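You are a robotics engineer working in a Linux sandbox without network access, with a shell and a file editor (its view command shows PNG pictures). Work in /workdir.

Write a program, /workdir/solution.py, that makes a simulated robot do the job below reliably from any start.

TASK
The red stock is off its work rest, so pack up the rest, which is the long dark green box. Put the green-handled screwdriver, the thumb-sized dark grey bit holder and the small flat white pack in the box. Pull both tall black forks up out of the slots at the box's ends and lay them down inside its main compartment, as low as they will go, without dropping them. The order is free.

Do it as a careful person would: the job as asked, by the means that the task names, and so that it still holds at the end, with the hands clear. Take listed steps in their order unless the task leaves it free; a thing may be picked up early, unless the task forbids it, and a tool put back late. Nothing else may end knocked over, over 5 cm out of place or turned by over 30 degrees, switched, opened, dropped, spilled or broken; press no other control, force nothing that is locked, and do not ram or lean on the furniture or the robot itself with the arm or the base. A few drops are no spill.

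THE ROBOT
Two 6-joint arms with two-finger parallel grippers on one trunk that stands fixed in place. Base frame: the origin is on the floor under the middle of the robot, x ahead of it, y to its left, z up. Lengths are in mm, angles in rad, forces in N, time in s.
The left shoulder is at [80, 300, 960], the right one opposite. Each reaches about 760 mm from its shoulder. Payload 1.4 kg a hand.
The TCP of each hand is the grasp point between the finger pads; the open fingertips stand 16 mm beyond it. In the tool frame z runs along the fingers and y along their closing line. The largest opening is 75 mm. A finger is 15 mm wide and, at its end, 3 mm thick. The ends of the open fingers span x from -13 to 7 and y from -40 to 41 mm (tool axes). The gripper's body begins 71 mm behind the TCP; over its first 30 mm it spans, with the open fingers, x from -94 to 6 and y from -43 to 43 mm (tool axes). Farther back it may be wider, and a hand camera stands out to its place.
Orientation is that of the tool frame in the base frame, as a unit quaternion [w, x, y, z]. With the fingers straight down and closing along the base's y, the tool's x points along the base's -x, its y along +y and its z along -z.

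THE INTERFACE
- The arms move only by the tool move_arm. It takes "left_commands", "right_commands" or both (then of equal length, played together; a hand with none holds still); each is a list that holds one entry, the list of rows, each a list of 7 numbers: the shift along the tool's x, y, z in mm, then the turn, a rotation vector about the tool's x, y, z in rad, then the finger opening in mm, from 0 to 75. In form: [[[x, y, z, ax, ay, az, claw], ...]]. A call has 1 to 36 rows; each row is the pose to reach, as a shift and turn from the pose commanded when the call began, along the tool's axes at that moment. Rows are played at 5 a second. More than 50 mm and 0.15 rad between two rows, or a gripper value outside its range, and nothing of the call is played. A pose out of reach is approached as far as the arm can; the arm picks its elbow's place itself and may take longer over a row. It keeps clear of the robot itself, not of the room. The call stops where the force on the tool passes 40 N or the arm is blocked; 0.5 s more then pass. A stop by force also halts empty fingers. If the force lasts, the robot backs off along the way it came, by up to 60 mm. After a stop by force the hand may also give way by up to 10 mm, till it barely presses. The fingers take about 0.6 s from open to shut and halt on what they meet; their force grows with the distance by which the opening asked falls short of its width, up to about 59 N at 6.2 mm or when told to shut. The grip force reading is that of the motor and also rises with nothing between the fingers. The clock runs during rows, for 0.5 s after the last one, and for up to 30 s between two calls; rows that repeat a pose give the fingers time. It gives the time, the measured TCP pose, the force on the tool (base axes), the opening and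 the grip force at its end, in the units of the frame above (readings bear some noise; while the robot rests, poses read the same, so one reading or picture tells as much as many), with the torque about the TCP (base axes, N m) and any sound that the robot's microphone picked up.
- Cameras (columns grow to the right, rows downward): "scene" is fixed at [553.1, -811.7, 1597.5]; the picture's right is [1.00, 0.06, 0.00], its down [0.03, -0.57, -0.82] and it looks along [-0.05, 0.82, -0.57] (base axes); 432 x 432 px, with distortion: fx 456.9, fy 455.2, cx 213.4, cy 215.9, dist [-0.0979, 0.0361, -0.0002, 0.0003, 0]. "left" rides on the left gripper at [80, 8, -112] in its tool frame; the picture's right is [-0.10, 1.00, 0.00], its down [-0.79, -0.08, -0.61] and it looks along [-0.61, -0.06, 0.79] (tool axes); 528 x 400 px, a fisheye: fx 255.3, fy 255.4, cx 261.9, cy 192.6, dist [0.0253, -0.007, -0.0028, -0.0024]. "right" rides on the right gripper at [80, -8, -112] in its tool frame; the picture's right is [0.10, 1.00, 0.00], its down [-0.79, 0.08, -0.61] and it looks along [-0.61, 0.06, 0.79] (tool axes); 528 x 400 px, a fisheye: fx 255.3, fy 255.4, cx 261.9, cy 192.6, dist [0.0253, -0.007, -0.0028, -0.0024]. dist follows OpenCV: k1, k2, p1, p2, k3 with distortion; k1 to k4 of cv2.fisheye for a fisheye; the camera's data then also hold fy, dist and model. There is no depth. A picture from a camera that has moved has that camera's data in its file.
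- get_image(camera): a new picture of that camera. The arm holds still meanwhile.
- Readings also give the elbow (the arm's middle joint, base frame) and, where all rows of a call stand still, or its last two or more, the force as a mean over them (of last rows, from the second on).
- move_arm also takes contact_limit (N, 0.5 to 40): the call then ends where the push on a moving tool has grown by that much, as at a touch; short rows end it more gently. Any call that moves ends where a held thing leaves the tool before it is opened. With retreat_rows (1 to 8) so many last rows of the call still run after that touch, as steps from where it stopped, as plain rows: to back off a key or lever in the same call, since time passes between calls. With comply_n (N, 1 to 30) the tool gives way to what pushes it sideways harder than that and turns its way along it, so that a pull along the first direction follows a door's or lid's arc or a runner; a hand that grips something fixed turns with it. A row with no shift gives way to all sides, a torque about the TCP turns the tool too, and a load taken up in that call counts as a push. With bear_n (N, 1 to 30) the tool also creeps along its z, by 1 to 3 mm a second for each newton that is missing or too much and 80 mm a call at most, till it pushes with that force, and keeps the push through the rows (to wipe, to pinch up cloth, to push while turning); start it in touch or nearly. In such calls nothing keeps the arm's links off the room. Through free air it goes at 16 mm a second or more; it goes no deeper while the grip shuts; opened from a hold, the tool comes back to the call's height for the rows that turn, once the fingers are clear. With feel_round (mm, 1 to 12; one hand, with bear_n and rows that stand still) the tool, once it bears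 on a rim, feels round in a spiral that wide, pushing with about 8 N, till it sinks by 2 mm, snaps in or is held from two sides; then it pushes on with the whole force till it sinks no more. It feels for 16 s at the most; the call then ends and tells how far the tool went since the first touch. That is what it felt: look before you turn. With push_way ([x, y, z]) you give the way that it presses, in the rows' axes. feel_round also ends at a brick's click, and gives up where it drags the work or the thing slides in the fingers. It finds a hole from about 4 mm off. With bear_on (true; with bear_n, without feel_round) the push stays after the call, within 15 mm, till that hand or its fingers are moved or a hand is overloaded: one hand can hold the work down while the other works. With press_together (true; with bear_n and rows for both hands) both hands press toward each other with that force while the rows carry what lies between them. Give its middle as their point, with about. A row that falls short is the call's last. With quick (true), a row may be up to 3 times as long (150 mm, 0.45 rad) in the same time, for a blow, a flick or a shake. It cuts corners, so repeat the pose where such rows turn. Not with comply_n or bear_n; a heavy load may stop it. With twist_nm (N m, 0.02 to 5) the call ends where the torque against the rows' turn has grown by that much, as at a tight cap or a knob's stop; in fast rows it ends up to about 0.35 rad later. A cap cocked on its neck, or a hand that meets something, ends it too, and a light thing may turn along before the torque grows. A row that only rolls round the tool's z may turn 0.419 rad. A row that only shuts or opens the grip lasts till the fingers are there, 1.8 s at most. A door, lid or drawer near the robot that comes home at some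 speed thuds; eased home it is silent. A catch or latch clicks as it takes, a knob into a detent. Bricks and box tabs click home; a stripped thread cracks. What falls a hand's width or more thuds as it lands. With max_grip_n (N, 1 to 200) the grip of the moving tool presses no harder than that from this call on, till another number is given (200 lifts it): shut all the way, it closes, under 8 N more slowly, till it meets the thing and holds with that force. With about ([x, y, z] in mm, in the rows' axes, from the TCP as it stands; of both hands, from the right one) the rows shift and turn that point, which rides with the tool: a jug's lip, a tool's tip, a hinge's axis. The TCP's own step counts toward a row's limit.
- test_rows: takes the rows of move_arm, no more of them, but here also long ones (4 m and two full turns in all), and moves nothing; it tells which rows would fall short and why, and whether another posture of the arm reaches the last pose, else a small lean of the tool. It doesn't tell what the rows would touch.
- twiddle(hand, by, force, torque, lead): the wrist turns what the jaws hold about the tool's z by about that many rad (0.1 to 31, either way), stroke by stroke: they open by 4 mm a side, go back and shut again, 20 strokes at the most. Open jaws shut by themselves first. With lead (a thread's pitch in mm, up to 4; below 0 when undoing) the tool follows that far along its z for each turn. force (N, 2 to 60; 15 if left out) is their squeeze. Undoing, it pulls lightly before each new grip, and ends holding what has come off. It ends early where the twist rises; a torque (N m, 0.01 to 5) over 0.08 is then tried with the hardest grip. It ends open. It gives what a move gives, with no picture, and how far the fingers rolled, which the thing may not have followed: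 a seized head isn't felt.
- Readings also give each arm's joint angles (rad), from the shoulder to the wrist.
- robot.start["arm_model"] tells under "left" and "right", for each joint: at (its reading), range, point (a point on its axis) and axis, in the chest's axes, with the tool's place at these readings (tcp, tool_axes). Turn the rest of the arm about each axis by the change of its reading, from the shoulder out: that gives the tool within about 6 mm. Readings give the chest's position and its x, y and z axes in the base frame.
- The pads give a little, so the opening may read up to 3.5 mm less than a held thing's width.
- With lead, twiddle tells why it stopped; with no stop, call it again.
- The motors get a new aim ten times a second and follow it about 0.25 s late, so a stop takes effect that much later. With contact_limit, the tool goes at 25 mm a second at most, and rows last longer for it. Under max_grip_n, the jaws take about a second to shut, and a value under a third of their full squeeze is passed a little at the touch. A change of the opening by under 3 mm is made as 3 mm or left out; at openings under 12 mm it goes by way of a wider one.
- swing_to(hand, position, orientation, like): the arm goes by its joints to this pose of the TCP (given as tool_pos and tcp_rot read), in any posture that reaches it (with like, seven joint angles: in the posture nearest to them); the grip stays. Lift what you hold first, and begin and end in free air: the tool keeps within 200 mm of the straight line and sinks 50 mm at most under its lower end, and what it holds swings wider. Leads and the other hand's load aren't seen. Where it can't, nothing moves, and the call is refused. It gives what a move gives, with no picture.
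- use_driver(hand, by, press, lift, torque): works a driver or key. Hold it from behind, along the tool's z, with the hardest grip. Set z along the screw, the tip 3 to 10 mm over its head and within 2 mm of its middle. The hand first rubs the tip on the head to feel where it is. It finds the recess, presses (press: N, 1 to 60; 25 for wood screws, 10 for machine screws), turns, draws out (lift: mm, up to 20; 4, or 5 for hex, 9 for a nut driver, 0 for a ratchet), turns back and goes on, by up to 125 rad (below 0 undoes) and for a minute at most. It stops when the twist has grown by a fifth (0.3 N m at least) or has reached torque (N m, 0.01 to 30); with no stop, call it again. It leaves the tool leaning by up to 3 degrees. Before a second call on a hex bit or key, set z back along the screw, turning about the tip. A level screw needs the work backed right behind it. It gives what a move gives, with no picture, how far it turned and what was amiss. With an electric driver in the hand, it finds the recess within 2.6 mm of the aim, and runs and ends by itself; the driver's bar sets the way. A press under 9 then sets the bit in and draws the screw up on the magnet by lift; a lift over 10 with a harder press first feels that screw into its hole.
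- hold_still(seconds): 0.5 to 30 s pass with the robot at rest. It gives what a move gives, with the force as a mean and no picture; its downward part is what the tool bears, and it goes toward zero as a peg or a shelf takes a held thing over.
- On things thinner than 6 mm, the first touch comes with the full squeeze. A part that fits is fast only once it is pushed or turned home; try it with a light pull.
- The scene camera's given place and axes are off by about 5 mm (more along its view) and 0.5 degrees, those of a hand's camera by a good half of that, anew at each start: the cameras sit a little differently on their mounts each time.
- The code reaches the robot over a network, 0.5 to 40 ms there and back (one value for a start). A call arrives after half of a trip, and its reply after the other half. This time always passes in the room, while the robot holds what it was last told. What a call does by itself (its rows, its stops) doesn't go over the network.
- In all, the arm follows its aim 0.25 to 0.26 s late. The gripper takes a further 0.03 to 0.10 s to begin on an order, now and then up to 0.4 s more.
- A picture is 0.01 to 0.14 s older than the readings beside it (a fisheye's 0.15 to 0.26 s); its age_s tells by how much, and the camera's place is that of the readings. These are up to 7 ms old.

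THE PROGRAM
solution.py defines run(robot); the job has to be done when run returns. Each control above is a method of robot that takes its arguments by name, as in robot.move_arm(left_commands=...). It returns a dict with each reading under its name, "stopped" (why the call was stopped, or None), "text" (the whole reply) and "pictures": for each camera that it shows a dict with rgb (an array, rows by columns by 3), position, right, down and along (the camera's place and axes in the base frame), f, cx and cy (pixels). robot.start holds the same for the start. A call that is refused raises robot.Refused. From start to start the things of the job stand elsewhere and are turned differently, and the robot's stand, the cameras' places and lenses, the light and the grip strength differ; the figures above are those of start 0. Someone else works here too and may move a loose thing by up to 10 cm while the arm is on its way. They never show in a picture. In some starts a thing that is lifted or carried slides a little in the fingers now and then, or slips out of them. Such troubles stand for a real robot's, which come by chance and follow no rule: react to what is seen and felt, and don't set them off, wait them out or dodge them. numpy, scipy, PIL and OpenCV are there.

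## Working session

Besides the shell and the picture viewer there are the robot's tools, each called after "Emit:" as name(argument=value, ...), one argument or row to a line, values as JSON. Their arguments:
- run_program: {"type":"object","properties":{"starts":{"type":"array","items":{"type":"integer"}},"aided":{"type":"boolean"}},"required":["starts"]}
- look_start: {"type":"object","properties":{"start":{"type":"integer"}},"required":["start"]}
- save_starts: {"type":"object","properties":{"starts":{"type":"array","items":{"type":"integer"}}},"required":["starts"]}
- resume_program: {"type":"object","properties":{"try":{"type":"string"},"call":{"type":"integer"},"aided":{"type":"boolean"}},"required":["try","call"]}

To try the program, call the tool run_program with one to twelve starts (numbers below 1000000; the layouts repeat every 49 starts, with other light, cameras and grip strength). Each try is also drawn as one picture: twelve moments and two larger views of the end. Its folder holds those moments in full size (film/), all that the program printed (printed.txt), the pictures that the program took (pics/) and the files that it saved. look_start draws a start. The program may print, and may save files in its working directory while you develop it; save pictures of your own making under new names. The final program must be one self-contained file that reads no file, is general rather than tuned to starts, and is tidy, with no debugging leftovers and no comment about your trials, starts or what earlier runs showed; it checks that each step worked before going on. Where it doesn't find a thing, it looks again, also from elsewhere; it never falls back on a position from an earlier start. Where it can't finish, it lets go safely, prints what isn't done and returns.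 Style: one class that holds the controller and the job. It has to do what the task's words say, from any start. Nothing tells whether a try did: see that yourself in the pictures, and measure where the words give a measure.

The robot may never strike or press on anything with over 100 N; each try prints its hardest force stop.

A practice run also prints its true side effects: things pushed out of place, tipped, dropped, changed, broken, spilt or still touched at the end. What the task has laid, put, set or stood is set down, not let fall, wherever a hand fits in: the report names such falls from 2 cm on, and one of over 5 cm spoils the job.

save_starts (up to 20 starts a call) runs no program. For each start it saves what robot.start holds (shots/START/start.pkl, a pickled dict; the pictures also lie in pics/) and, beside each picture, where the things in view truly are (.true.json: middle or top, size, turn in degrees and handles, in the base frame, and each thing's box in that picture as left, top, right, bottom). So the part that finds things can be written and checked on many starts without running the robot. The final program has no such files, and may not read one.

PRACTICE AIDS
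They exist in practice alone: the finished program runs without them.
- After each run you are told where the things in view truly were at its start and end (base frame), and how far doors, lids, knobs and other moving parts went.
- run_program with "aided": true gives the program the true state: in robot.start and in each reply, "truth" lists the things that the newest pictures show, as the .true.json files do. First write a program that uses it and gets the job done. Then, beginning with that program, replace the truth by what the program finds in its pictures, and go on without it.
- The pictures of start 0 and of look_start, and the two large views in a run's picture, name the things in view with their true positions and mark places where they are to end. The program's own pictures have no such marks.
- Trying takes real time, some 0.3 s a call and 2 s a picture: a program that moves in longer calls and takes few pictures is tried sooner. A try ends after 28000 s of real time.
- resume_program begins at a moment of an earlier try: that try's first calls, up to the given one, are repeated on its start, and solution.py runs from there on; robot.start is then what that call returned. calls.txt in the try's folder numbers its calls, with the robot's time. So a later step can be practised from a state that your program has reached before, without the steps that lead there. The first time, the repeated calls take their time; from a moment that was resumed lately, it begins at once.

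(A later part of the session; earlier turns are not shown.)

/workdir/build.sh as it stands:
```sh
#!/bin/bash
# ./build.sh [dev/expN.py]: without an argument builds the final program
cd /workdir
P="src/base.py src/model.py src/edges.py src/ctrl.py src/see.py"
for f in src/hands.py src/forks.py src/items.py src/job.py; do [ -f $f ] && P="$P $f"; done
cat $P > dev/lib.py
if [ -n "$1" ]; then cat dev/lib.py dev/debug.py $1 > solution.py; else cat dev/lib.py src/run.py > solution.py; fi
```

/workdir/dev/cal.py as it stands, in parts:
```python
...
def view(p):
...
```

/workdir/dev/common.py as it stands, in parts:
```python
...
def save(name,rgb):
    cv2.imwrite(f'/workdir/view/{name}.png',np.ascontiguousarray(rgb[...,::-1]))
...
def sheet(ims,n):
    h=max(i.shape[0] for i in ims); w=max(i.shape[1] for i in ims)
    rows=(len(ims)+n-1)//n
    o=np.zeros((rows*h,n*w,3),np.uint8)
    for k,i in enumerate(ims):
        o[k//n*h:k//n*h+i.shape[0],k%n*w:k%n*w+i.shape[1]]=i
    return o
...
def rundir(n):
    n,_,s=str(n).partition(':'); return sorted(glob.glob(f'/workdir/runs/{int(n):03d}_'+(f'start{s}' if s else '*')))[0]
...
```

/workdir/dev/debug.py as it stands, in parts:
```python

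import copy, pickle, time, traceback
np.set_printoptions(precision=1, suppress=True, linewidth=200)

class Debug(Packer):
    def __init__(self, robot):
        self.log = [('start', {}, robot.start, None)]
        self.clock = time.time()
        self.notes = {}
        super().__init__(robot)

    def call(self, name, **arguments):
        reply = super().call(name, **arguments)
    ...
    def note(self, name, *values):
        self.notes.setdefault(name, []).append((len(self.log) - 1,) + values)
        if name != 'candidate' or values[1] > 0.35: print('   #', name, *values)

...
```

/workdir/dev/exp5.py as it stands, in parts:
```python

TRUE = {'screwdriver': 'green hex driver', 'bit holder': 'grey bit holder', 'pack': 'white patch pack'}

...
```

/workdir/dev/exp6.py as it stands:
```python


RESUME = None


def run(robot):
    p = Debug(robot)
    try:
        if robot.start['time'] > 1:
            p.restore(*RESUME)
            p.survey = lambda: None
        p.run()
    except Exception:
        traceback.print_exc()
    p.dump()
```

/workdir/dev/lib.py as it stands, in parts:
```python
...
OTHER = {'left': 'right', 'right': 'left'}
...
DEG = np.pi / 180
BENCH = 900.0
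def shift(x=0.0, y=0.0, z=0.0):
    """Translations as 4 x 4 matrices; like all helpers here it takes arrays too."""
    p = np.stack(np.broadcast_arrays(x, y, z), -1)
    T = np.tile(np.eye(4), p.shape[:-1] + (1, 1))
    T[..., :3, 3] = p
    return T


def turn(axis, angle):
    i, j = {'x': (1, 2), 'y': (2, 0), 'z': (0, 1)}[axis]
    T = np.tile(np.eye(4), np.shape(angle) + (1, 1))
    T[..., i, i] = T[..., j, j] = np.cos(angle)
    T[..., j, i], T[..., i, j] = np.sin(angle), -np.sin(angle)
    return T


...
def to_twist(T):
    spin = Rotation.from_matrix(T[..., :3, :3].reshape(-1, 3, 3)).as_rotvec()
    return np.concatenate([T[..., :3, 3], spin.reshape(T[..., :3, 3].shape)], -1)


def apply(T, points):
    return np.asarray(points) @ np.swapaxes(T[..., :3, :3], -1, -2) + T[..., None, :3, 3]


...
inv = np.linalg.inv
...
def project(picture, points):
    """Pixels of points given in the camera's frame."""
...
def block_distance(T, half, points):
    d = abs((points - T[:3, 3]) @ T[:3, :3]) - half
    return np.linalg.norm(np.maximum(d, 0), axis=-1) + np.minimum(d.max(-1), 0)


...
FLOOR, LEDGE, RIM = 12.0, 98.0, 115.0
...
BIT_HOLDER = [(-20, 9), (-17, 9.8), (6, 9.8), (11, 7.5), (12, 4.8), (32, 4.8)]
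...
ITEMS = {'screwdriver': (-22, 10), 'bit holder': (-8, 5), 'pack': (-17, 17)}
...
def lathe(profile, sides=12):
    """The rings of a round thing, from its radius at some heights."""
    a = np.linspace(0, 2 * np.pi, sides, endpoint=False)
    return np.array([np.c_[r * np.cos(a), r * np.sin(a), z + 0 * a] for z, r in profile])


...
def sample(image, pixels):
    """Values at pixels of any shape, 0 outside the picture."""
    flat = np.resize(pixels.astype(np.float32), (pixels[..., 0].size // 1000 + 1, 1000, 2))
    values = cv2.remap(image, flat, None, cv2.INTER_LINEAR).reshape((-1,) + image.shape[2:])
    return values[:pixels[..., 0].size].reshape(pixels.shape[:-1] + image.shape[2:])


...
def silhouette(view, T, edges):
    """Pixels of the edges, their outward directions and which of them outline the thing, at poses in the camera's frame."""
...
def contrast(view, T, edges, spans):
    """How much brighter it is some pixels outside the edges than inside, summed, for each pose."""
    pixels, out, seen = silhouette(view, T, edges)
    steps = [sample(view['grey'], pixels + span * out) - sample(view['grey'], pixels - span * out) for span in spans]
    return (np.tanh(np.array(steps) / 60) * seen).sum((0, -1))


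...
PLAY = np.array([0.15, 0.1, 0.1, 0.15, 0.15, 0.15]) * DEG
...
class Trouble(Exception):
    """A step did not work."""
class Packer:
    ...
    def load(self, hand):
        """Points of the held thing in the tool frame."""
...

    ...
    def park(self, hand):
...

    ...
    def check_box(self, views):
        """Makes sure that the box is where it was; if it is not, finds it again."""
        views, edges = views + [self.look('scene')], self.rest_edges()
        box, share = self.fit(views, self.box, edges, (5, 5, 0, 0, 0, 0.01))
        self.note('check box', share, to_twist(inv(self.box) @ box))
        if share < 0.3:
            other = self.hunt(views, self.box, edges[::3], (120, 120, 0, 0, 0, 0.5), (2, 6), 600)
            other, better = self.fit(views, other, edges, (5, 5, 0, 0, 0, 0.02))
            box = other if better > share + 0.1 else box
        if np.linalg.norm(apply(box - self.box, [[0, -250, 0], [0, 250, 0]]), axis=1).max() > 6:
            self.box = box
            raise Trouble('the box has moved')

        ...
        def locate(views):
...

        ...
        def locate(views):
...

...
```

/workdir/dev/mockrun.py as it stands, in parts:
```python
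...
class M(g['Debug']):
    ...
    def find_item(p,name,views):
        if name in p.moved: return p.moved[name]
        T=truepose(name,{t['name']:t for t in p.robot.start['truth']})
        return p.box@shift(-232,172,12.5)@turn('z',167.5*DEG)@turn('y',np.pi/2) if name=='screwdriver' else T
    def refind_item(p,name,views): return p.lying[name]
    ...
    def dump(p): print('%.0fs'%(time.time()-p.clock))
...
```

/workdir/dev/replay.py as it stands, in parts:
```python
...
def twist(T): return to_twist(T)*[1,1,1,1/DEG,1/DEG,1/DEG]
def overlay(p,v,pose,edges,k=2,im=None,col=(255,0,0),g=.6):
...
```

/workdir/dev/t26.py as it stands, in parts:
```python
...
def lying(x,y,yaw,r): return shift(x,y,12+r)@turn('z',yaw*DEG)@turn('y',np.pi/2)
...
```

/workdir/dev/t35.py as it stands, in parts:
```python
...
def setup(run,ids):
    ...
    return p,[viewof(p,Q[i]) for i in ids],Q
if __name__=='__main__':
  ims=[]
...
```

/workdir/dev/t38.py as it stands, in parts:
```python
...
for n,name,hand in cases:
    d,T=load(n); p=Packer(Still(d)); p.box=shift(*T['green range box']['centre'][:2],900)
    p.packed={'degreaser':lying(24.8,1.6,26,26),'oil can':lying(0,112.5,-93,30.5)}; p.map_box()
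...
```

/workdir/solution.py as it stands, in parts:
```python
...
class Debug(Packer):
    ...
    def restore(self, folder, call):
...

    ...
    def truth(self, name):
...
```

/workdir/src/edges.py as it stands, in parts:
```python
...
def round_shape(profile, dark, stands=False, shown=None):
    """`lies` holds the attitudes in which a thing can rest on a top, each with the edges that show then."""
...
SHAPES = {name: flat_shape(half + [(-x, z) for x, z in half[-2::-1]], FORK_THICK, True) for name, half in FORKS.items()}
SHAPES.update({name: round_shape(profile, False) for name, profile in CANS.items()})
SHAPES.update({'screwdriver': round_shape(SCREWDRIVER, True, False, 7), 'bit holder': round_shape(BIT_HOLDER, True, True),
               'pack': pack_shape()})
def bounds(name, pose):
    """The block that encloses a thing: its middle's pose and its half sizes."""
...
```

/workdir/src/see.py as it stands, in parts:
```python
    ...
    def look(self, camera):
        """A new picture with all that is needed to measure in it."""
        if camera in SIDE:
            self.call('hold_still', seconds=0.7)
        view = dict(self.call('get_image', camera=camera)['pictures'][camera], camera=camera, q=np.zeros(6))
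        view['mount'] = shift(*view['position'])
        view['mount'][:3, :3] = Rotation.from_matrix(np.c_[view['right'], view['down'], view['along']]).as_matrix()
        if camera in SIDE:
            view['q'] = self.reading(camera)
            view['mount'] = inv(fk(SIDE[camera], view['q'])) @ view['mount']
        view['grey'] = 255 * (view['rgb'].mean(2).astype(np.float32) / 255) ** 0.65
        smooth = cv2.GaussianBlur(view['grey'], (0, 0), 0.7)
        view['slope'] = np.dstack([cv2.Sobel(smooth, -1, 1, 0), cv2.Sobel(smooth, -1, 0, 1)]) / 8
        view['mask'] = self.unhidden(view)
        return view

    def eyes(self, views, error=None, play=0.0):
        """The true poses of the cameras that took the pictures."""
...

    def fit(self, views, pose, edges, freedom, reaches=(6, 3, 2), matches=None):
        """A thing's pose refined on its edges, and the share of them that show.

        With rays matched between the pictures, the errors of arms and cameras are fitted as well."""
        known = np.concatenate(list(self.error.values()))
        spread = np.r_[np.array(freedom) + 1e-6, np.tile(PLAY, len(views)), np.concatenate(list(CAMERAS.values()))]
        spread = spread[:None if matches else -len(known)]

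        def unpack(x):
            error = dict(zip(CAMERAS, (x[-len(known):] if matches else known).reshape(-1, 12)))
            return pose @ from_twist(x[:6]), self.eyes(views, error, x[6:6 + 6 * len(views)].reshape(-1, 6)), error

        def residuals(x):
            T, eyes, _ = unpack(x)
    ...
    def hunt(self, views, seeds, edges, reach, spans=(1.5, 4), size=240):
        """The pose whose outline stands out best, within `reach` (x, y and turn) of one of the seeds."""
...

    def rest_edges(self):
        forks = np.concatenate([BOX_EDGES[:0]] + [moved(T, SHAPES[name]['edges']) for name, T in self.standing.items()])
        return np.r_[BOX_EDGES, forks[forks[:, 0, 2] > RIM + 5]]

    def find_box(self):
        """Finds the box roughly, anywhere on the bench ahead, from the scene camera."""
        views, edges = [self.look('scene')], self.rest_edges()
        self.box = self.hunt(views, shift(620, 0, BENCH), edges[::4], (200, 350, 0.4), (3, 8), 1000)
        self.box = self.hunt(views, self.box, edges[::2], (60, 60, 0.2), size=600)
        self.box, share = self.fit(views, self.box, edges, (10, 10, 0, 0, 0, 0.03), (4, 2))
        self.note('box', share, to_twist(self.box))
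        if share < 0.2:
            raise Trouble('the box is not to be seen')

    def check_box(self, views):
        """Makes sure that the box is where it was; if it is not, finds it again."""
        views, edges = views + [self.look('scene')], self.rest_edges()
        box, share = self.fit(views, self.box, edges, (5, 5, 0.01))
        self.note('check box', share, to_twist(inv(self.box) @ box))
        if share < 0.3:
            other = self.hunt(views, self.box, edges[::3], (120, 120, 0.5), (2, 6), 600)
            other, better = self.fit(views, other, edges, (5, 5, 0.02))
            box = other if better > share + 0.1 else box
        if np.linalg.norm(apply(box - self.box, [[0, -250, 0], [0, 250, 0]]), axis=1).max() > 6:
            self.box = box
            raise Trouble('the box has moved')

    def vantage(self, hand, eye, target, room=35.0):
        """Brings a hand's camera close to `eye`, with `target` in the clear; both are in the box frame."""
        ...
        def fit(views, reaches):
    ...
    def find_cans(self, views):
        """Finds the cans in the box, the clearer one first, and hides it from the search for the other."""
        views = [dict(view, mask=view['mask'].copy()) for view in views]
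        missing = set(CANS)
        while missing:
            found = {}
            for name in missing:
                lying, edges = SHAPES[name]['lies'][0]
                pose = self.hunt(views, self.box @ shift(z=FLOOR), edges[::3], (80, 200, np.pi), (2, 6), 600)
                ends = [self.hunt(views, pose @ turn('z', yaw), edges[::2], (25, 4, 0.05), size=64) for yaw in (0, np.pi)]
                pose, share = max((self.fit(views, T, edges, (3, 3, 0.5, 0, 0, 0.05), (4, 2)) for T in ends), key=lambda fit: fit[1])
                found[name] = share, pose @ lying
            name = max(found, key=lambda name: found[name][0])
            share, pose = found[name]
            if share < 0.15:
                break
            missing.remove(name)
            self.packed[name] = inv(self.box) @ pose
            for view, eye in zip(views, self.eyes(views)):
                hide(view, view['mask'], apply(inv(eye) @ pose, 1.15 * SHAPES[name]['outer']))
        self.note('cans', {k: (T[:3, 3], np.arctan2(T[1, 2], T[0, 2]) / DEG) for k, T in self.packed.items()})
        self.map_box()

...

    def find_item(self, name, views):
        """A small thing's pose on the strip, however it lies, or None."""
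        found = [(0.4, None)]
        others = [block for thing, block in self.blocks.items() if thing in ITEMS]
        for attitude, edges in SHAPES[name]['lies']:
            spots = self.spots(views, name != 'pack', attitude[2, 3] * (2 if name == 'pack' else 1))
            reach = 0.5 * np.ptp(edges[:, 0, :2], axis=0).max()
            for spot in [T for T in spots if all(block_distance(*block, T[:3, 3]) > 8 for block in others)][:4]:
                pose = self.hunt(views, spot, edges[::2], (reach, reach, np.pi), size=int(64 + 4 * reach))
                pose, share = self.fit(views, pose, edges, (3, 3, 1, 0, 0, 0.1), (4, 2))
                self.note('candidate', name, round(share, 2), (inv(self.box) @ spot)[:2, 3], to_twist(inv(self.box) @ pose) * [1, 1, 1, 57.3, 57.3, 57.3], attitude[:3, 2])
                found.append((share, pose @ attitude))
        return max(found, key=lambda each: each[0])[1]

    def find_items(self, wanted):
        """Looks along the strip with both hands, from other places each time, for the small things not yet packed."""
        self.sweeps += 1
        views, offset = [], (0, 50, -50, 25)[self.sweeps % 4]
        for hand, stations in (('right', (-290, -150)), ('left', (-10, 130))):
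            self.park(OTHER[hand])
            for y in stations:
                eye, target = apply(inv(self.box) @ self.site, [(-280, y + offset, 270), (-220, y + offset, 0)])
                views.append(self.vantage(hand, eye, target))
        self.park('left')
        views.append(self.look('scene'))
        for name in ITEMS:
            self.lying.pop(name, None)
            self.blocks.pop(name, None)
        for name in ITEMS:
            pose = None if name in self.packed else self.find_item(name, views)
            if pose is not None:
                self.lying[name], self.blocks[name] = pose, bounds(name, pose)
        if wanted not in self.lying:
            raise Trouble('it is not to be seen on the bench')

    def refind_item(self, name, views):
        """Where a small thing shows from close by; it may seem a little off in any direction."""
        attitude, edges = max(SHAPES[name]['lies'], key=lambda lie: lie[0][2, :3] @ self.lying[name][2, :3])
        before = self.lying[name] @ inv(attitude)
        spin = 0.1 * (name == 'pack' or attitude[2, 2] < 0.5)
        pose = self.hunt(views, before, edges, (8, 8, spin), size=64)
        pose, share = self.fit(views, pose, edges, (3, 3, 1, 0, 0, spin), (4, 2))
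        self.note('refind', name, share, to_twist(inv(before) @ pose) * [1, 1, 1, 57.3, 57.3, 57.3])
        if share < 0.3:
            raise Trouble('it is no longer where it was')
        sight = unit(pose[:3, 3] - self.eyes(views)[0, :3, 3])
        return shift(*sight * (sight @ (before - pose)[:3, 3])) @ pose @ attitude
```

```bash
cd /workdir; python - <<'E'
s=open('src/see.py').read()
s=s.replace("self.fit(views, self.box, edges, (5, 5, 0.01))","self.fit(views, self.box, edges, (5, 5, 0, 0, 0, 0.01))").replace("self.fit(views, other, edges, (5, 5, 0.02))","self.fit(views, other, edges, (5, 5, 0, 0, 0, 0.02))")
s=s.replace("self.hunt(views, shift(620, 0, BENCH), edges[::4], (200, 350, 0.4), (3, 8), 1000)","self.hunt(views, shift(620, range(-300, 301, 100), BENCH), edges[::4], (200, 70, 0.4), (3, 8), 1000)")
s=s.replace("self.hunt(views, self.box @ shift(z=FLOOR), edges[::3], (80, 200, np.pi), (2, 6), 600)","self.hunt(views, self.box @ shift(0, range(-160, 161, 80), FLOOR), edges[::3], (80, 55, np.pi), (2, 6), 600)")
old=s[s.index("    def find_item("):s.index("    def refind_item")]
new='''    def find_item(self, name, views):
        """A small thing's pose on the strip, however it lies, or None."""
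        found = [(0.4, None)]
        others = [block for thing, block in self.blocks.items() if thing in ITEMS]
        for k, (attitude, edges) in enumerate(SHAPES[name]['lies']):
            spots = self.spots(views, name != 'pack', attitude[2, 3] * (2 if name == 'pack' else 1))
            reach = 0.5 * np.ptp(edges[:, 0, 0]) + 4
            for spot in [T for T in spots if all(block_distance(*block, T[:3, 3]) > 8 for block in others)][:3]:
                pose = self.hunt(views, spot @ turn('z', np.arange(8) * np.pi / 4), edges[::2], (reach, 14, 0.45), (2, 6), 320)
                pose = self.hunt(views, pose @ turn('z', [0, np.pi]), edges, (reach / 2, 4, 0.1), size=80)
                pose, share = self.fit(views, pose, edges, (3, 3, 1, 0, 0, 0.1), (5, 3, 2), slop=3)
                self.note('candidate', name, round(share, 2), (inv(self.box) @ spot)[:2, 3], to_twist(inv(self.box) @ pose) * [1, 1, 1, 57.3, 57.3, 57.3], attitude[:3, 2])
                found.append((share - 0.1 * (k > 0), pose @ attitude))
        return max(found, key=lambda each: each[0])[1]

    def find_items(self, wanted):
        """Looks along the strip, from other places each time, for the small things not yet packed."""
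        self.sweeps += 1
        views = []
        for y in np.arange(-290, 200, 140) + (0, 50, -50, 25)[self.sweeps % 4]:
            eye, target = apply(inv(self.box) @ self.site, [(-280, y, 270), (-220, y, 0)])
            hand = 'left' if self.site[1, 3] + y > 0 else 'right'
            self.park(OTHER[hand])
            views.append(self.vantage(hand, eye, target))
        self.park(hand)
        views.append(self.look('scene'))
        for name in ITEMS:
            self.lying.pop(name, None)
            self.blocks.pop(name, None)
        for name in ITEMS:
            pose = None if name in self.packed else self.find_item(name, views)
            if pose is not None:
                self.lying[name], self.blocks[name] = pose, bounds(name, pose)
        if wanted not in self.lying:
            raise Trouble('it is not to be seen on the bench')

'''
s=s.replace(old,new)
s=s.replace("reaches=(6, 3, 2), matches=None):","reaches=(6, 3, 2), matches=None, slop=1):").replace("np.tile(PLAY, len(views))","np.tile(slop * PLAY, len(views))")
open('src/see.py','w').write(s)
s=open('src/edges.py').read()
s=s.replace("round_shape(BIT_HOLDER, True, True)","round_shape(BIT_HOLDER, True, True, 4)")
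open('src/edges.py','w').write(s)
s=open('dev/debug.py').read()
s=s.replace("import copy, pickle, time, traceback","import builtins, copy, pickle, time, traceback\nLOG = open('debug.txt', 'w') if __name__ != 'mock' else None\n\n\ndef dprint(*a):\n    builtins.print(*a, file=LOG, flush=True)\n\n\ndef print(*a):\n    builtins.print(*a)\n    if LOG: dprint('!!', *a)\n\n")
a,b=s.split("class Debug")
b=b.replace("print(","dprint(")
open('dev/debug.py','w').write(a+"class Debug"+b)
E
cat dev/mockrun.py; ./build.sh dev/exp6.py; cd dev; cat > t42.py <<'E'
from t35 import *
def sweeps(run):
    L=log(run); out=[]; Q=[i for i,(n,k,r,x) in enumerate(L) if n=='get_image']
    N=pickle.load(open(rundir(run)+'/notes.pkl','rb'))
    for c in sorted({n[0] for n in N['candidate']}):
        k=Q.index(c); out.append(Q[k-4:k+1])
    return out
def truths(Q,ids):
    T={}
    for i in ids:
        for t in Q[i]['truth']: T[t['name']]=t
    return T
if __name__=='__main__':
  for run in sys.argv[1:]:
    for ids in sweeps(run)[:4]:
        p,views,Q=setup(run,ids); p.blocks={}; C=[]; p.note=lambda *a: C.append(a)
        T=truths(Q,ids); b=np.array(T['green range box']['centre'])*[1,1,0]; t=time.time(); s=f'{run} {ids[-1]}: '
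        for name,true in zip(ITEMS,('green hex driver','grey bit holder','white patch pack')):
            if name in p.packed: continue
            C.clear(); pose=p.find_item(name,views)
            want=np.array(T[true]['centre'])-b+([24,-6,0] if name=='screwdriver' else 0)
            good=[c[2] for c in C if np.linalg.norm(c[4][:2]-want[:2])<8 and (c[5][2]>.9 or name=='screwdriver')]
            near=[c[2] for c in C if np.linalg.norm(c[4][:2]-want[:2])<40 and c[2] not in good]
            far=[c[2] for c in C if np.linalg.norm(c[4][:2]-want[:2])>=40]
            s+='%s %.2f/%.2f/%.2f %s | '%(name[:4],max(good+[0]),max(near+[0]),max(far+[0]),'NONE' if pose is None else (inv(p.box)@pose)[:2,3]-want[:2])
            if pose is not None: p.blocks[name]=bounds(name,pose)
        print(s,'%.0fs'%(time.time()-t),flush=True)
E
export OMP_NUM_THREADS=1; (python t42.py 15:14 15:11 > /tmp/a.txt 2>&1 &); python t42.py 15:0; sleep 5; cat /tmp/a.txt
```

```text
import sys,os; sys.path.insert(0,'/workdir/dev')
from mock import *
from t26 import lying,truepose
g={}; exec(compile(open('/workdir/solution.py').read(),'/workdir/solution.py','exec'),g)
V=os.environ.get('V')
class M(g['Debug']):
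    def find_box(p): p.box=shift(*p.truth('range box')['centre'][:2],900)
    def calibrate(p):
        for h in SIDE: p.park(h)
        return [dict(camera='left',q=PARKED,mount=np.eye(4))]
    def find_cans(p,v): p.packed={'degreaser':lying(24.8,1.6,26,26),'oil can':lying(0,112.5,-93,30.5)}; p.map_box()
    def look(p,c): return None
    def where(p,*a): pass
    def check_box(p,v): pass
    def plan_relay(p,name):
        r=super().plan_relay(name); p.moved={name:p.box@r['rest']}; return r
    moved={}
    def find_item(p,name,views):
        if name in p.moved: return p.moved[name]
        T=truepose(name,{t['name']:t for t in p.robot.start['truth']})
        return p.box@shift(-232,172,12.5)@turn('z',167.5*DEG)@turn('y',np.pi/2) if name=='screwdriver' else T
    def refind_item(p,name,views): return p.lying[name]
    def fit(p,views,pose,*a,**k): return pose,1.
    def hunt(p,views,pose,*a,**k): return pose
    def grip(p,hand,opening,**k):
        w=super().grip(hand,opening,**k)
        if opening==0: w=p.state[hand+'_grip_width']=p.expect
        return w
    def take(p,hand,name,pose,grasp,*a):
        p.expect=np.ptp(SHAPES[name]['outer']@grasp[:3,1])-1; return super().take(hand,name,pose,grasp,*a)
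    def call(p,name,**k):
        r=g['Packer'].call(p,name,**k); return r
    def follow(p,hand,path,*a,**k):
        c,s=p.room(hand,np.array(path),p.width(hand),p.load(hand),['strip'])
        if V: print('   follow',hand,np.round(c).astype(int),'slack %.0f'%s.min(),'%.0fs'%(time.time()-p.clock))
        return super().follow(hand,path,*a,**k)
    def pack_fork(p,name):
        if not os.environ.get('NF'): super().pack_fork(name)
    def dump(p): print('%.0fs'%(time.time()-p.clock))
import time
g['Debug']=M
for n in sys.argv[1:]: print('START',n); g['run'](Mock(int(n)))
15:0 69: scre 0.00/0.22/0.27 NONE | bit  0.54/0.24/0.26 [-1.  2.] | pack 0.73/0.34/0.26 [-3.   0.1] |  24s
15:0 86: scre 0.00/0.19/0.21 NONE | bit  0.47/0.42/0.20 [-1.   3.5] | pack 0.82/0.25/0.37 [-3.4 -0.9] |  23s
15:0 102: scre 0.39/0.00/0.22 NONE | bit  0.57/0.36/0.29 [-1.2 -0.6] | pack 0.65/0.29/0.41 [-3.7 -2.6] |  24s
15:0 119: scre 0.00/0.22/0.25 NONE | bit  0.46/0.28/0.21 [-0.9  3. ] | pack 0.77/0.38/0.29 [-2.7  0. ] |  23s
15:14 70: scre 0.73/0.00/0.21 [ 0.9 -2.3] | bit  0.60/0.27/0.28 [-2.2 -2.4] | pack 0.88/0.46/0.28 [-2.2 -2. ] |  26s
15:14 144: bit  0.74/0.56/0.30 [-2.9 -0.6] | pack 0.88/0.35/0.20 [-2.7 -1.3] |  14s
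15:14 166: bit  0.65/0.38/0.25 [-2.4 -1.8] | pack 0.84/0.43/0.21 [-2.1 -2.1] |  13s
15:11 69: scre 0.71/0.00/0.37 [1.2 0.5] | bit  0.60/0.55/0.23 [-1.3  1. ] | pack 0.84/0.62/0.26 [-2.  -1.7] |  24s
```

```bash
cd /workdir/dev; cat > t41.py <<'E'
from t35 import *
p,views,Q=setup('15:0',(55,58,63,67,69))
T=p.box@shift(-235,170.1,0)@turn('z',167.5*DEG); e=SHAPES['screwdriver']['lies'][0][1]
spot=p.spots(views,True,12.5)[0]
H=p.hunt(views, spot @ turn('z', np.arange(8) * np.pi / 4), e[::2], (48, 14, 0.45), (2, 6), 320)
print(twist(inv(p.box)@H))
for P_ in (T,H): print([round(float(contrast(v,inv(E)@P_,e[::2],(2,6))),1) for v,E in zip(views,p.eyes(views))],[int(silhouette(v,inv(E)@P_,e[::2])[2].sum()) for v,E in zip(views,p.eyes(views))])
ims=[]
for v in views[2:]:
    im=overlay(p,v,T,e[::2],2,g=.8); im=overlay(p,v,H,e[::2],2,im,col=(0,0,255)); ims.append(im[:800])
save('a',cv2.resize(sheet(ims,3),None,fx=.5,fy=.5,interpolation=cv2.INTER_AREA))
E
python t41.py
```

```text
[-243.6  164.9    0.     0.     0.   -21.3]
[0.0, 0.0, 5.4, 28.3, 37.2] [0, 0, 34, 26, 27]
[0.0, 0.0, 31.7, 20.8, 52.2] [0, 0, 34, 29, 33]
```

View /workdir/view/a.png

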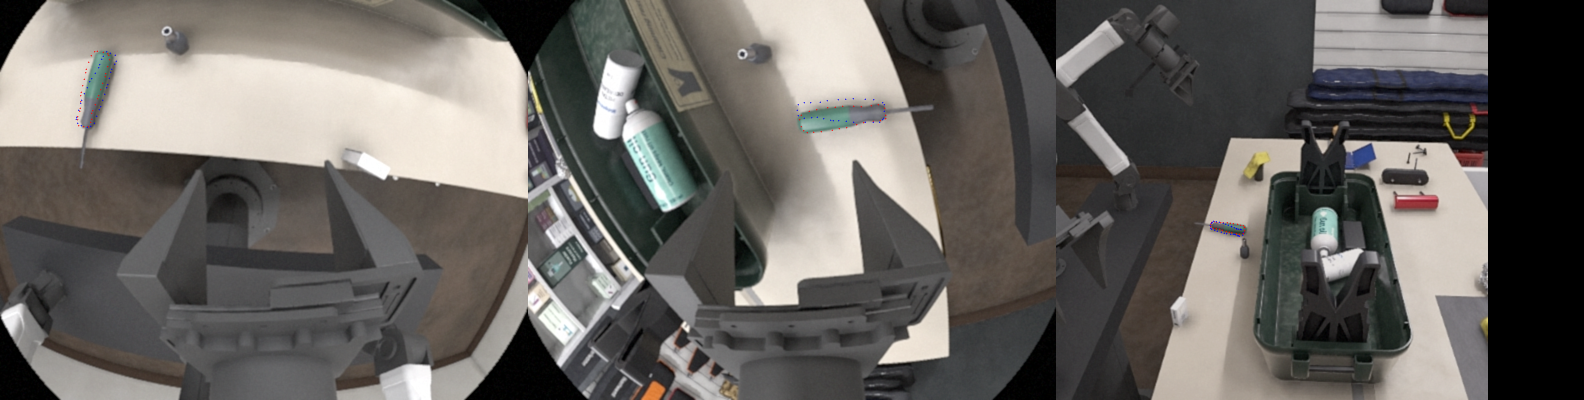

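```bash
cd /workdir; python - <<'E'
s=open('src/see.py').read()
s=s.replace('''    def rest_edges(self):''','''    def locate(self, views, seeds, edges, reach, size):
        """Hunts for a thing on a level top and fits it either way round. Gives its pose and the share of its edges."""
        pose = self.hunt(views, seeds, edges[::3], reach, (2, 6), size)
        reach = 0.2 * np.ptp(edges[:, 0, 0]), 6, 0.2
        ends = [self.hunt(views, pose @ turn('z', yaw), edges[::2], reach, size=80) for yaw in (0, np.pi)]
        fits = [self.fit(views, T, edges, (3, 3, 1, 0, 0, 0.1), (6, 3, 2), slop=3) for T in ends]
        return max(fits, key=lambda fit: fit[1])

    def rest_edges(self):''')
old=s[s.index("                pose = self.hunt(views, self.box @ shift(0, range(-160"):s.index("                found[name] = share, pose @ lying")]
s=s.replace(old,"                pose, share = self.locate(views, self.box @ shift(0, range(-160, 161, 80), FLOOR), edges, (80, 55, np.pi), 600)\n")
old=s[s.index("                pose = self.hunt(views, spot @ turn"):s.index("                self.note('candidate'")]
s=s.replace(old,"                pose, share = self.locate(views, spot @ turn('z', np.arange(8) * np.pi / 4), edges, (reach, 14, 0.45), 320)\n")
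open('src/see.py','w').write(s)
E
./build.sh dev/exp6.py; cd dev; export OMP_NUM_THREADS=1; (python t42.py 15:14 15:11 > /tmp/a.txt 2>&1; cat > t39.py <<'E'
from t35 import *
for run in sys.argv[1:]:
    L=log(run); N=pickle.load(open(rundir(run)+'/notes.pkl','rb')); c=N['cans'][0][0]
    ids=[i for i,(n,k,r,x) in enumerate(L[:c]) if n=='get_image' and k['camera']!='scene']
    p,views,Q=setup(run,ids+[c]); p.packed={}; t=time.time()
    p.find_cans([v for v,eye in zip(views[:-1],inv(p.box)@p.eyes(views[:-1])) if eye[0,3]>-340]); print('%.1fs'%(time.time()-t))
E
python t39.py 15:14 15:11 15:0 >> /tmp/a.txt 2>&1) & python t42.py 15:0; wait; cat /tmp/a.txt
```

```text
15:0 69: scre 0.00/0.23/0.21 NONE | bit  0.57/0.30/0.37 [-0.6  2. ] | pack 0.76/0.29/0.37 [-2.9  0.2] |  18s
15:0 86: scre 0.00/0.22/0.29 NONE | bit  0.50/0.40/0.24 [-0.9  3.3] | pack 0.77/0.29/0.29 [-3.9 -0.9] |  16s
15:0 102: scre 0.72/0.00/0.27 [ 3.6 -2.6] | bit  0.52/0.42/0.20 [-1.7 -0.9] | pack 0.66/0.30/0.18 [-3.7 -3. ] |  20s
15:0 119: scre 0.00/0.22/0.29 NONE | bit  0.47/0.30/0.35 [-1.1  3.2] | pack 0.76/0.34/0.27 [-3.   0.5] |  23s
15:14 70: scre 0.73/0.00/0.16 [ 0.9 -2.3] | bit  0.67/0.30/0.30 [-2.1 -2.1] | pack 0.90/0.49/0.32 [-2.1 -1.9] |  21s
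15:14 144: bit  0.62/0.54/0.34 [-2.7 -0.5] | pack 0.88/0.32/0.39 [-2.9 -1.2] |  11s
15:14 166: bit  0.63/0.33/0.26 [-2.6 -1.6] | pack 0.88/0.38/0.29 [-2.1 -2.1] |  11s
15:11 69: scre 0.66/0.00/0.29 [2.2 0.1] | bit  0.65/0.57/0.34 [-1.4  0.9] | pack 0.80/0.64/0.25 [-2.2 -1.7] |  23s
     cans {'degreaser': (array([21.2,  0.3, 38.5]), np.float64(-153.67769790967415)), 'oil can': (array([ -1.1, 113.5,  42.8]), np.float64(-93.13687863779334))}
16.2s
     cans {'degreaser': (array([24. ,  1.1, 38.2]), np.float64(-153.7126411920184)), 'oil can': (array([ -0.3, 113.1,  42.6]), np.float64(-93.06396765190547))}
23.5s
     cans {'degreaser': (array([21.3, -0. , 38.8]), np.float64(26.2051997038127)), 'oil can': (array([  0.1, 114.6,  42.8]), np.float64(-93.2339163864975))}
32.9s
```

```bash
cd /workdir/dev; cat > t43.py <<'E'
from t35 import *
run=sys.argv[1]
L=log(run); N=pickle.load(open(rundir(run)+'/notes.pkl','rb')); c=N['cans'][0][0]
ids=[i for i,(n,k,r,x) in enumerate(L[:int(sys.argv[2])]) if n=='get_image' and k['camera']!='scene']
p,views,Q=setup(run,ids+[c+3 if L[c+3][0]=='get_image' else c])
for i,v in zip(ids,views):
    e=p.rest_edges(); eye=p.eyes([v])[0]
    n=silhouette(v,inv(eye)@p.box,e)[2].sum()
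    T,s=p.fit([v],p.box,e,(8,8,8,.02,.02,.02),(10,6,3,2))
    pt=np.array([[-200,np.clip((inv(p.box)@eye)[1,3],-250,200),0]])
    print(i,v['camera'][0],np.round(v['q']/DEG),'eye',np.round((inv(p.box)@eye)[:3,3]),n,'%.2f'%s,twist(inv(p.box)@T),'at strip',(apply(T,pt)-apply(p.box,pt))[0])
E
python t43.py 15:0 125
```

```text
9 l [ 8.  2. 91. 78. 90.  0.] eye [-407.  321.  229.] 159 0.57 [-2.5 -1.5  0.8  0.1  0.2 -0.5] at strip [-0.9  0.1  2. ]
12 l [  7. -12.  97.  60.  84.  77.] eye [-350.  187.  289.] 139 0.47 [ 7.4  3.  -3.2  0.1 -0.8  0.6] at strip [ 5.6  0.8 -5.8]
15 l [ 44.  25.  47.  70. 114.   7.] eye [-334.  128.  249.] 233 0.51 [-0.5 -0.3 -0.7 -0.9  0.4 -0.8] at strip [ 1.4  2.4 -1.2]
18 l [ 28. -12.  97.  60.  97. -77.] eye [-294.  342.  290.] 198 0.53 [-0.8 -1.7  1.5  0.   1.2 -0.4] at strip [ 0.8 -0.2  5.7]
21 l [-29. -10.  94.  48.  38. -17.] eye [-366.  442.  219.] 313 0.47 [ 2.7  0.3 -4.2  0.7 -0.  -0.4] at strip [ 4.1  1.5 -1.8]
24 l [ 28.  36.  35.  78. 102. 106.] eye [-190.   16.  297.] 73 0.74 [ 0.5  4.1 -2.6 -0.1  0.   0.1] at strip [ 0.5  3.6 -2.6]
28 l [ 45.  10.  88.  25.  96. -99.] eye [-175.  136.  294.] 152 0.47 [ 0.  -6.9 -2.3 -0.4 -0.2  0.1] at strip [-0.4 -7.2 -4.2]
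32 r [ 8.  3. 91. 77. 90.  1.] eye [-389. -239.  225.] 113 0.60 [-2.6  4.3 -1.7  0.1  0.4  0.4] at strip [-1.   3.1 -0.9]
35 r [  8. -12.  97.  60.  84.  77.] eye [-333. -108.  277.] 115 0.68 [ 1.7 -1.3  0.9  0.1  0.1 -0.3] at strip [ 1.2 -0.4  0.9]
38 r [ 44.  26.  47.  71. 115.   7.] eye [-318.  -48.  247.] 209 0.53 [-0.9 -0.2 -0.3 -0.   0.3 -0.4] at strip [-1.2  1.3  0.8]
41 r [ 28. -12.  97.  60.  96. -78.] eye [-286. -258.  281.] 115 0.71 [ 3.7  4.7 -2.3 -0.4 -0.3 -0.8] at strip [ 0.5  7.5 -1.4]
44 r [-29.  -9.  94.  49.  38. -18.] eye [-351. -350.  220.] 298 0.48 [ 1.4 -0.6  0.2 -0.2 -0.2  0.2] at strip [ 2.1 -1.3  0.7]
47 r [15. 14. 73. 47. 91. 98.] eye [-175.  -34.  292.] 40 0.75 [ 0.4 -2.5 -0.9 -0.2 -0.2 -0.2] at strip [ 0.2 -1.9 -1.6]
50 r [ 35.  11.  70.  48.  81. -75.] eye [-175. -126.  287.] 101 0.74 [-0.5  5.3  0.9 -0.2  0.1 -0.3] at strip [-0.9  6.3  1.5]
55 r [-32.   6.  89.  76.  68.  63.] eye [-282. -290.  264.] 29 0.50 [ 1.4 -0.3  1.1 -0.1  0.2  0.3] at strip [ 2.7 -1.4  2.5]
58 r [ -5. -11. 106.  63.  76.  97.] eye [-284. -154.  265.] 75 0.45 [-0.2 -2.   1.  -0.1 -0.2 -0.4] at strip [-1.4 -0.4  0.7]
63 l [  67.   30.   59.   80.  112. -105.] eye [-273.  -16.  280.] 7 0.00 [ 0.  0.  0. -0.  0. -0.] at strip [0. 0. 0.]
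67 l [16. 12. 77. 74. 81. 83.] eye [-287.  126.  274.] 136 0.56 [ 3.3  4.1 -2.5 -0.4 -0.2 -0.3] at strip [ 4.   4.9 -4. ]
72 r [-25. -16. 113.  62.  68. 101.] eye [-283. -243.  266.] 18 0.00 [ 0.  0.  0. -0.  0. -0.] at strip [0. 0. 0.]
75 r [ 6. 10. 83. 76. 75. 72.] eye [-284. -105.  262.] 117 0.76 [-0.7 -0.4 -0.6  0.1 -0.1 -0.1] at strip [-0.9 -0.  -1.1]
80 l [  65.   19.   77.   79.  116. -109.] eye [-276.   34.  277.] 21 0.74 [-2.7 -2.6  0.1  0.1 -0.  -0.1] at strip [-2.7 -2.2  0. ]
84 l [  6.  -4.  99.  67.  77. 102.] eye [-284.  177.  277.] 73 0.56 [2.8 5.9 0.5 0.2 1.6 0.2] at strip [2.4 5.1 6.8]
89 r [  10.  -14.  108.   71.  103. -111.] eye [-276. -339.  265.] 110 0.67 [-2.9  2.2 -0.3 -0.8 -0.4 -0.6] at strip [-5.3  4.4  1.9]
93 r [-15. -17. 113.  61.  72. 103.] eye [-285. -198.  263.] 32 0.33 [ 4.4 -5.6  4.8  0.2  0.4 -0. ] at strip [ 4.2 -5.7  5.3]
97 l [ 41.  32.  49.  79.  90. 110.] eye [-294.  -59.  277.] 117 0.74 [ 0.4 -1.6 -1.  -0.3  0.3 -0. ] at strip [ 0.3 -1.4  0.5]
100 l [23. 16. 76. 74. 81. 94.] eye [-282.   77.  271.] 147 0.55 [ 2.7  1.5 -1.2 -0.4 -0.1  0.4] at strip [ 2.1 -0.1 -2.2]
105 r [-26.   5.  90.  76.  69.  62.] eye [-286. -262.  262.] 44 0.42 [ 4.7 -1.6  1.7  0.3 -0.1  0.6] at strip [ 7.4 -4.  -0. ]
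108 r [  1. -13. 108.  62.  74. 105.] eye [-292. -127.  267.] 92 0.52 [-0.7 -0.7  2.9 -0.  -0.1 -1.1] at strip [-3.   3.2  2.8]
113 l [  66.   25.   70.   79.  115. -105.] eye [-274.   11.  267.] 17 0.80 [-3.2 -2.3  0.6  0.1  0.2 -0.1] at strip [-3.3 -1.7  1.3]
117 l [ 11.  -2.  98.  64.  77. 103.] eye [-284.  155.  275.] 90 0.45 [ 3.9  6.6  0.  -0.3  1.2 -0.8] at strip [6.2 9.1 3.5]
122 r [-32.   5.  90.  75.  68.  63.] eye [-284. -290.  262.] 29 0.52 [ 0.9  0.3  0.7 -0.2  0.4 -0.1] at strip [0.4 0.7 3. ]
```

```bash
cd /workdir; python - <<'E'
s=open('src/see.py').read()
old=s[s.index("    def locate("):s.index("    def rest_edges")]
new='''    def locate(self, views, seeds, edges, reach, size, leading=None):
        """Hunts for a thing on a level top in the leading pictures, and fits it to all, either way round."""
        pose = self.hunt(views[:leading], seeds, edges[::2], reach, (2, 6), size)
        reach = 0.2 * np.ptp(edges[:, 0, 0]), 6, 0.2
        ends = [self.hunt(views[:leading], pose @ turn('z', yaw), edges, reach, size=80) for yaw in (0, np.pi)]
        fits = [self.fit(views, T, edges, (3, 3, 1, 0, 0, 0.1), (8, 4, 2), slop=4) for T in ends]
        return max(fits, key=lambda fit: fit[1])

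    def clearest(self, views, spot):
        """The pictures, beginning with the one that shows most round a spot and from closest by."""
        def merit(view):
            ring = apply(inv(self.eyes([view])[0]) @ spot, lathe([(20, 20), (20, 50)])).reshape(-1, 3)
            return sample(view['mask'], project(view, ring)).mean() ** 3 / np.linalg.norm(ring[0])

        return sorted(views, key=merit, reverse=True)

'''
s=s.replace(old,new)
s=s.replace("self.locate(views, spot @ turn('z', np.arange(8) * np.pi / 4), edges, (reach, 14, 0.45), 320)","self.locate(self.clearest(views, spot), spot @ turn('z', np.arange(8) * np.pi / 4), edges,\n                                          (reach, 16, 0.45), 320, 1)")
open('src/see.py','w').write(s)
E
./build.sh dev/exp6.py; cd dev; export OMP_NUM_THREADS=1; (python t42.py 15:14 15:11 > /tmp/a.txt 2>&1) & python t42.py 15:0; wait; cat /tmp/a.txt
```

```text
15:0 69: scre 0.69/0.00/0.23 [ 0.8 -1.4] | bit  0.46/0.27/0.28 [-1.9  2.2] | pack 0.74/0.31/0.24 [-2.9  0.5] |  12s
15:0 86: scre 0.67/0.00/0.17 [-1.2 -0.5] | bit  0.00/0.26/0.23 NONE | pack 0.76/0.38/0.35 [-3.1 -0.8] |  11s
15:0 102: scre 0.75/0.00/0.31 [ 3.7 -2.2] | bit  0.51/0.42/0.38 [-1.7 -0.6] | pack 0.74/0.28/0.30 [-3.2 -2.7] |  11s
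15:0 119: scre 0.73/0.00/0.20 [ 0.8 -0.7] | bit  0.00/0.28/0.18 NONE | pack 0.72/0.38/0.17 [-3.1  0.8] |  11s
15:14 70: scre 0.73/0.00/0.16 [ 0.7 -1.8] | bit  0.58/0.33/0.30 [-2.5 -3.1] | pack 0.86/0.54/0.38 [-2.2 -1.8] |  12s
15:14 144: bit  0.62/0.24/0.25 [-3.5  0. ] | pack 0.87/0.49/0.36 [-2.7 -1.2] |  7s
15:14 166: bit  0.66/0.39/0.27 [-2.9  0.1] | pack 0.86/0.49/0.19 [-2.  -2.3] |  7s
15:11 69: scre 0.69/0.00/0.25 [0.4 0.8] | bit  0.58/0.51/0.30 [-1.9  0.7] | pack 0.79/0.49/0.26 [-1.9 -2.6] |  11s
```

```bash
cd /workdir; cat > dev/exp6.py <<'E'


RESUME = None


def run(robot):
    p = Debug(robot)
    try:
        if robot.start['time'] > 1:
            p.restore(*RESUME)
            p.survey = lambda: None
        p.run()
    except Exception:
        print(traceback.format_exc()[-700:])
    builtins.print('tops', [p.truth(n)['foot_top_z'] for n in ('wide rest', 'narrow rest')], '%.0f s real' % (time.time() - p.clock))
    p.dump()
E
sed -i "s/^g={}; exec/g={'__name__':'mock'}; exec/" dev/mockrun.py
./build.sh dev/exp6.py; python -c "import ast;ast.parse(open('solution.py').read())"
```

```text
(no output)
```

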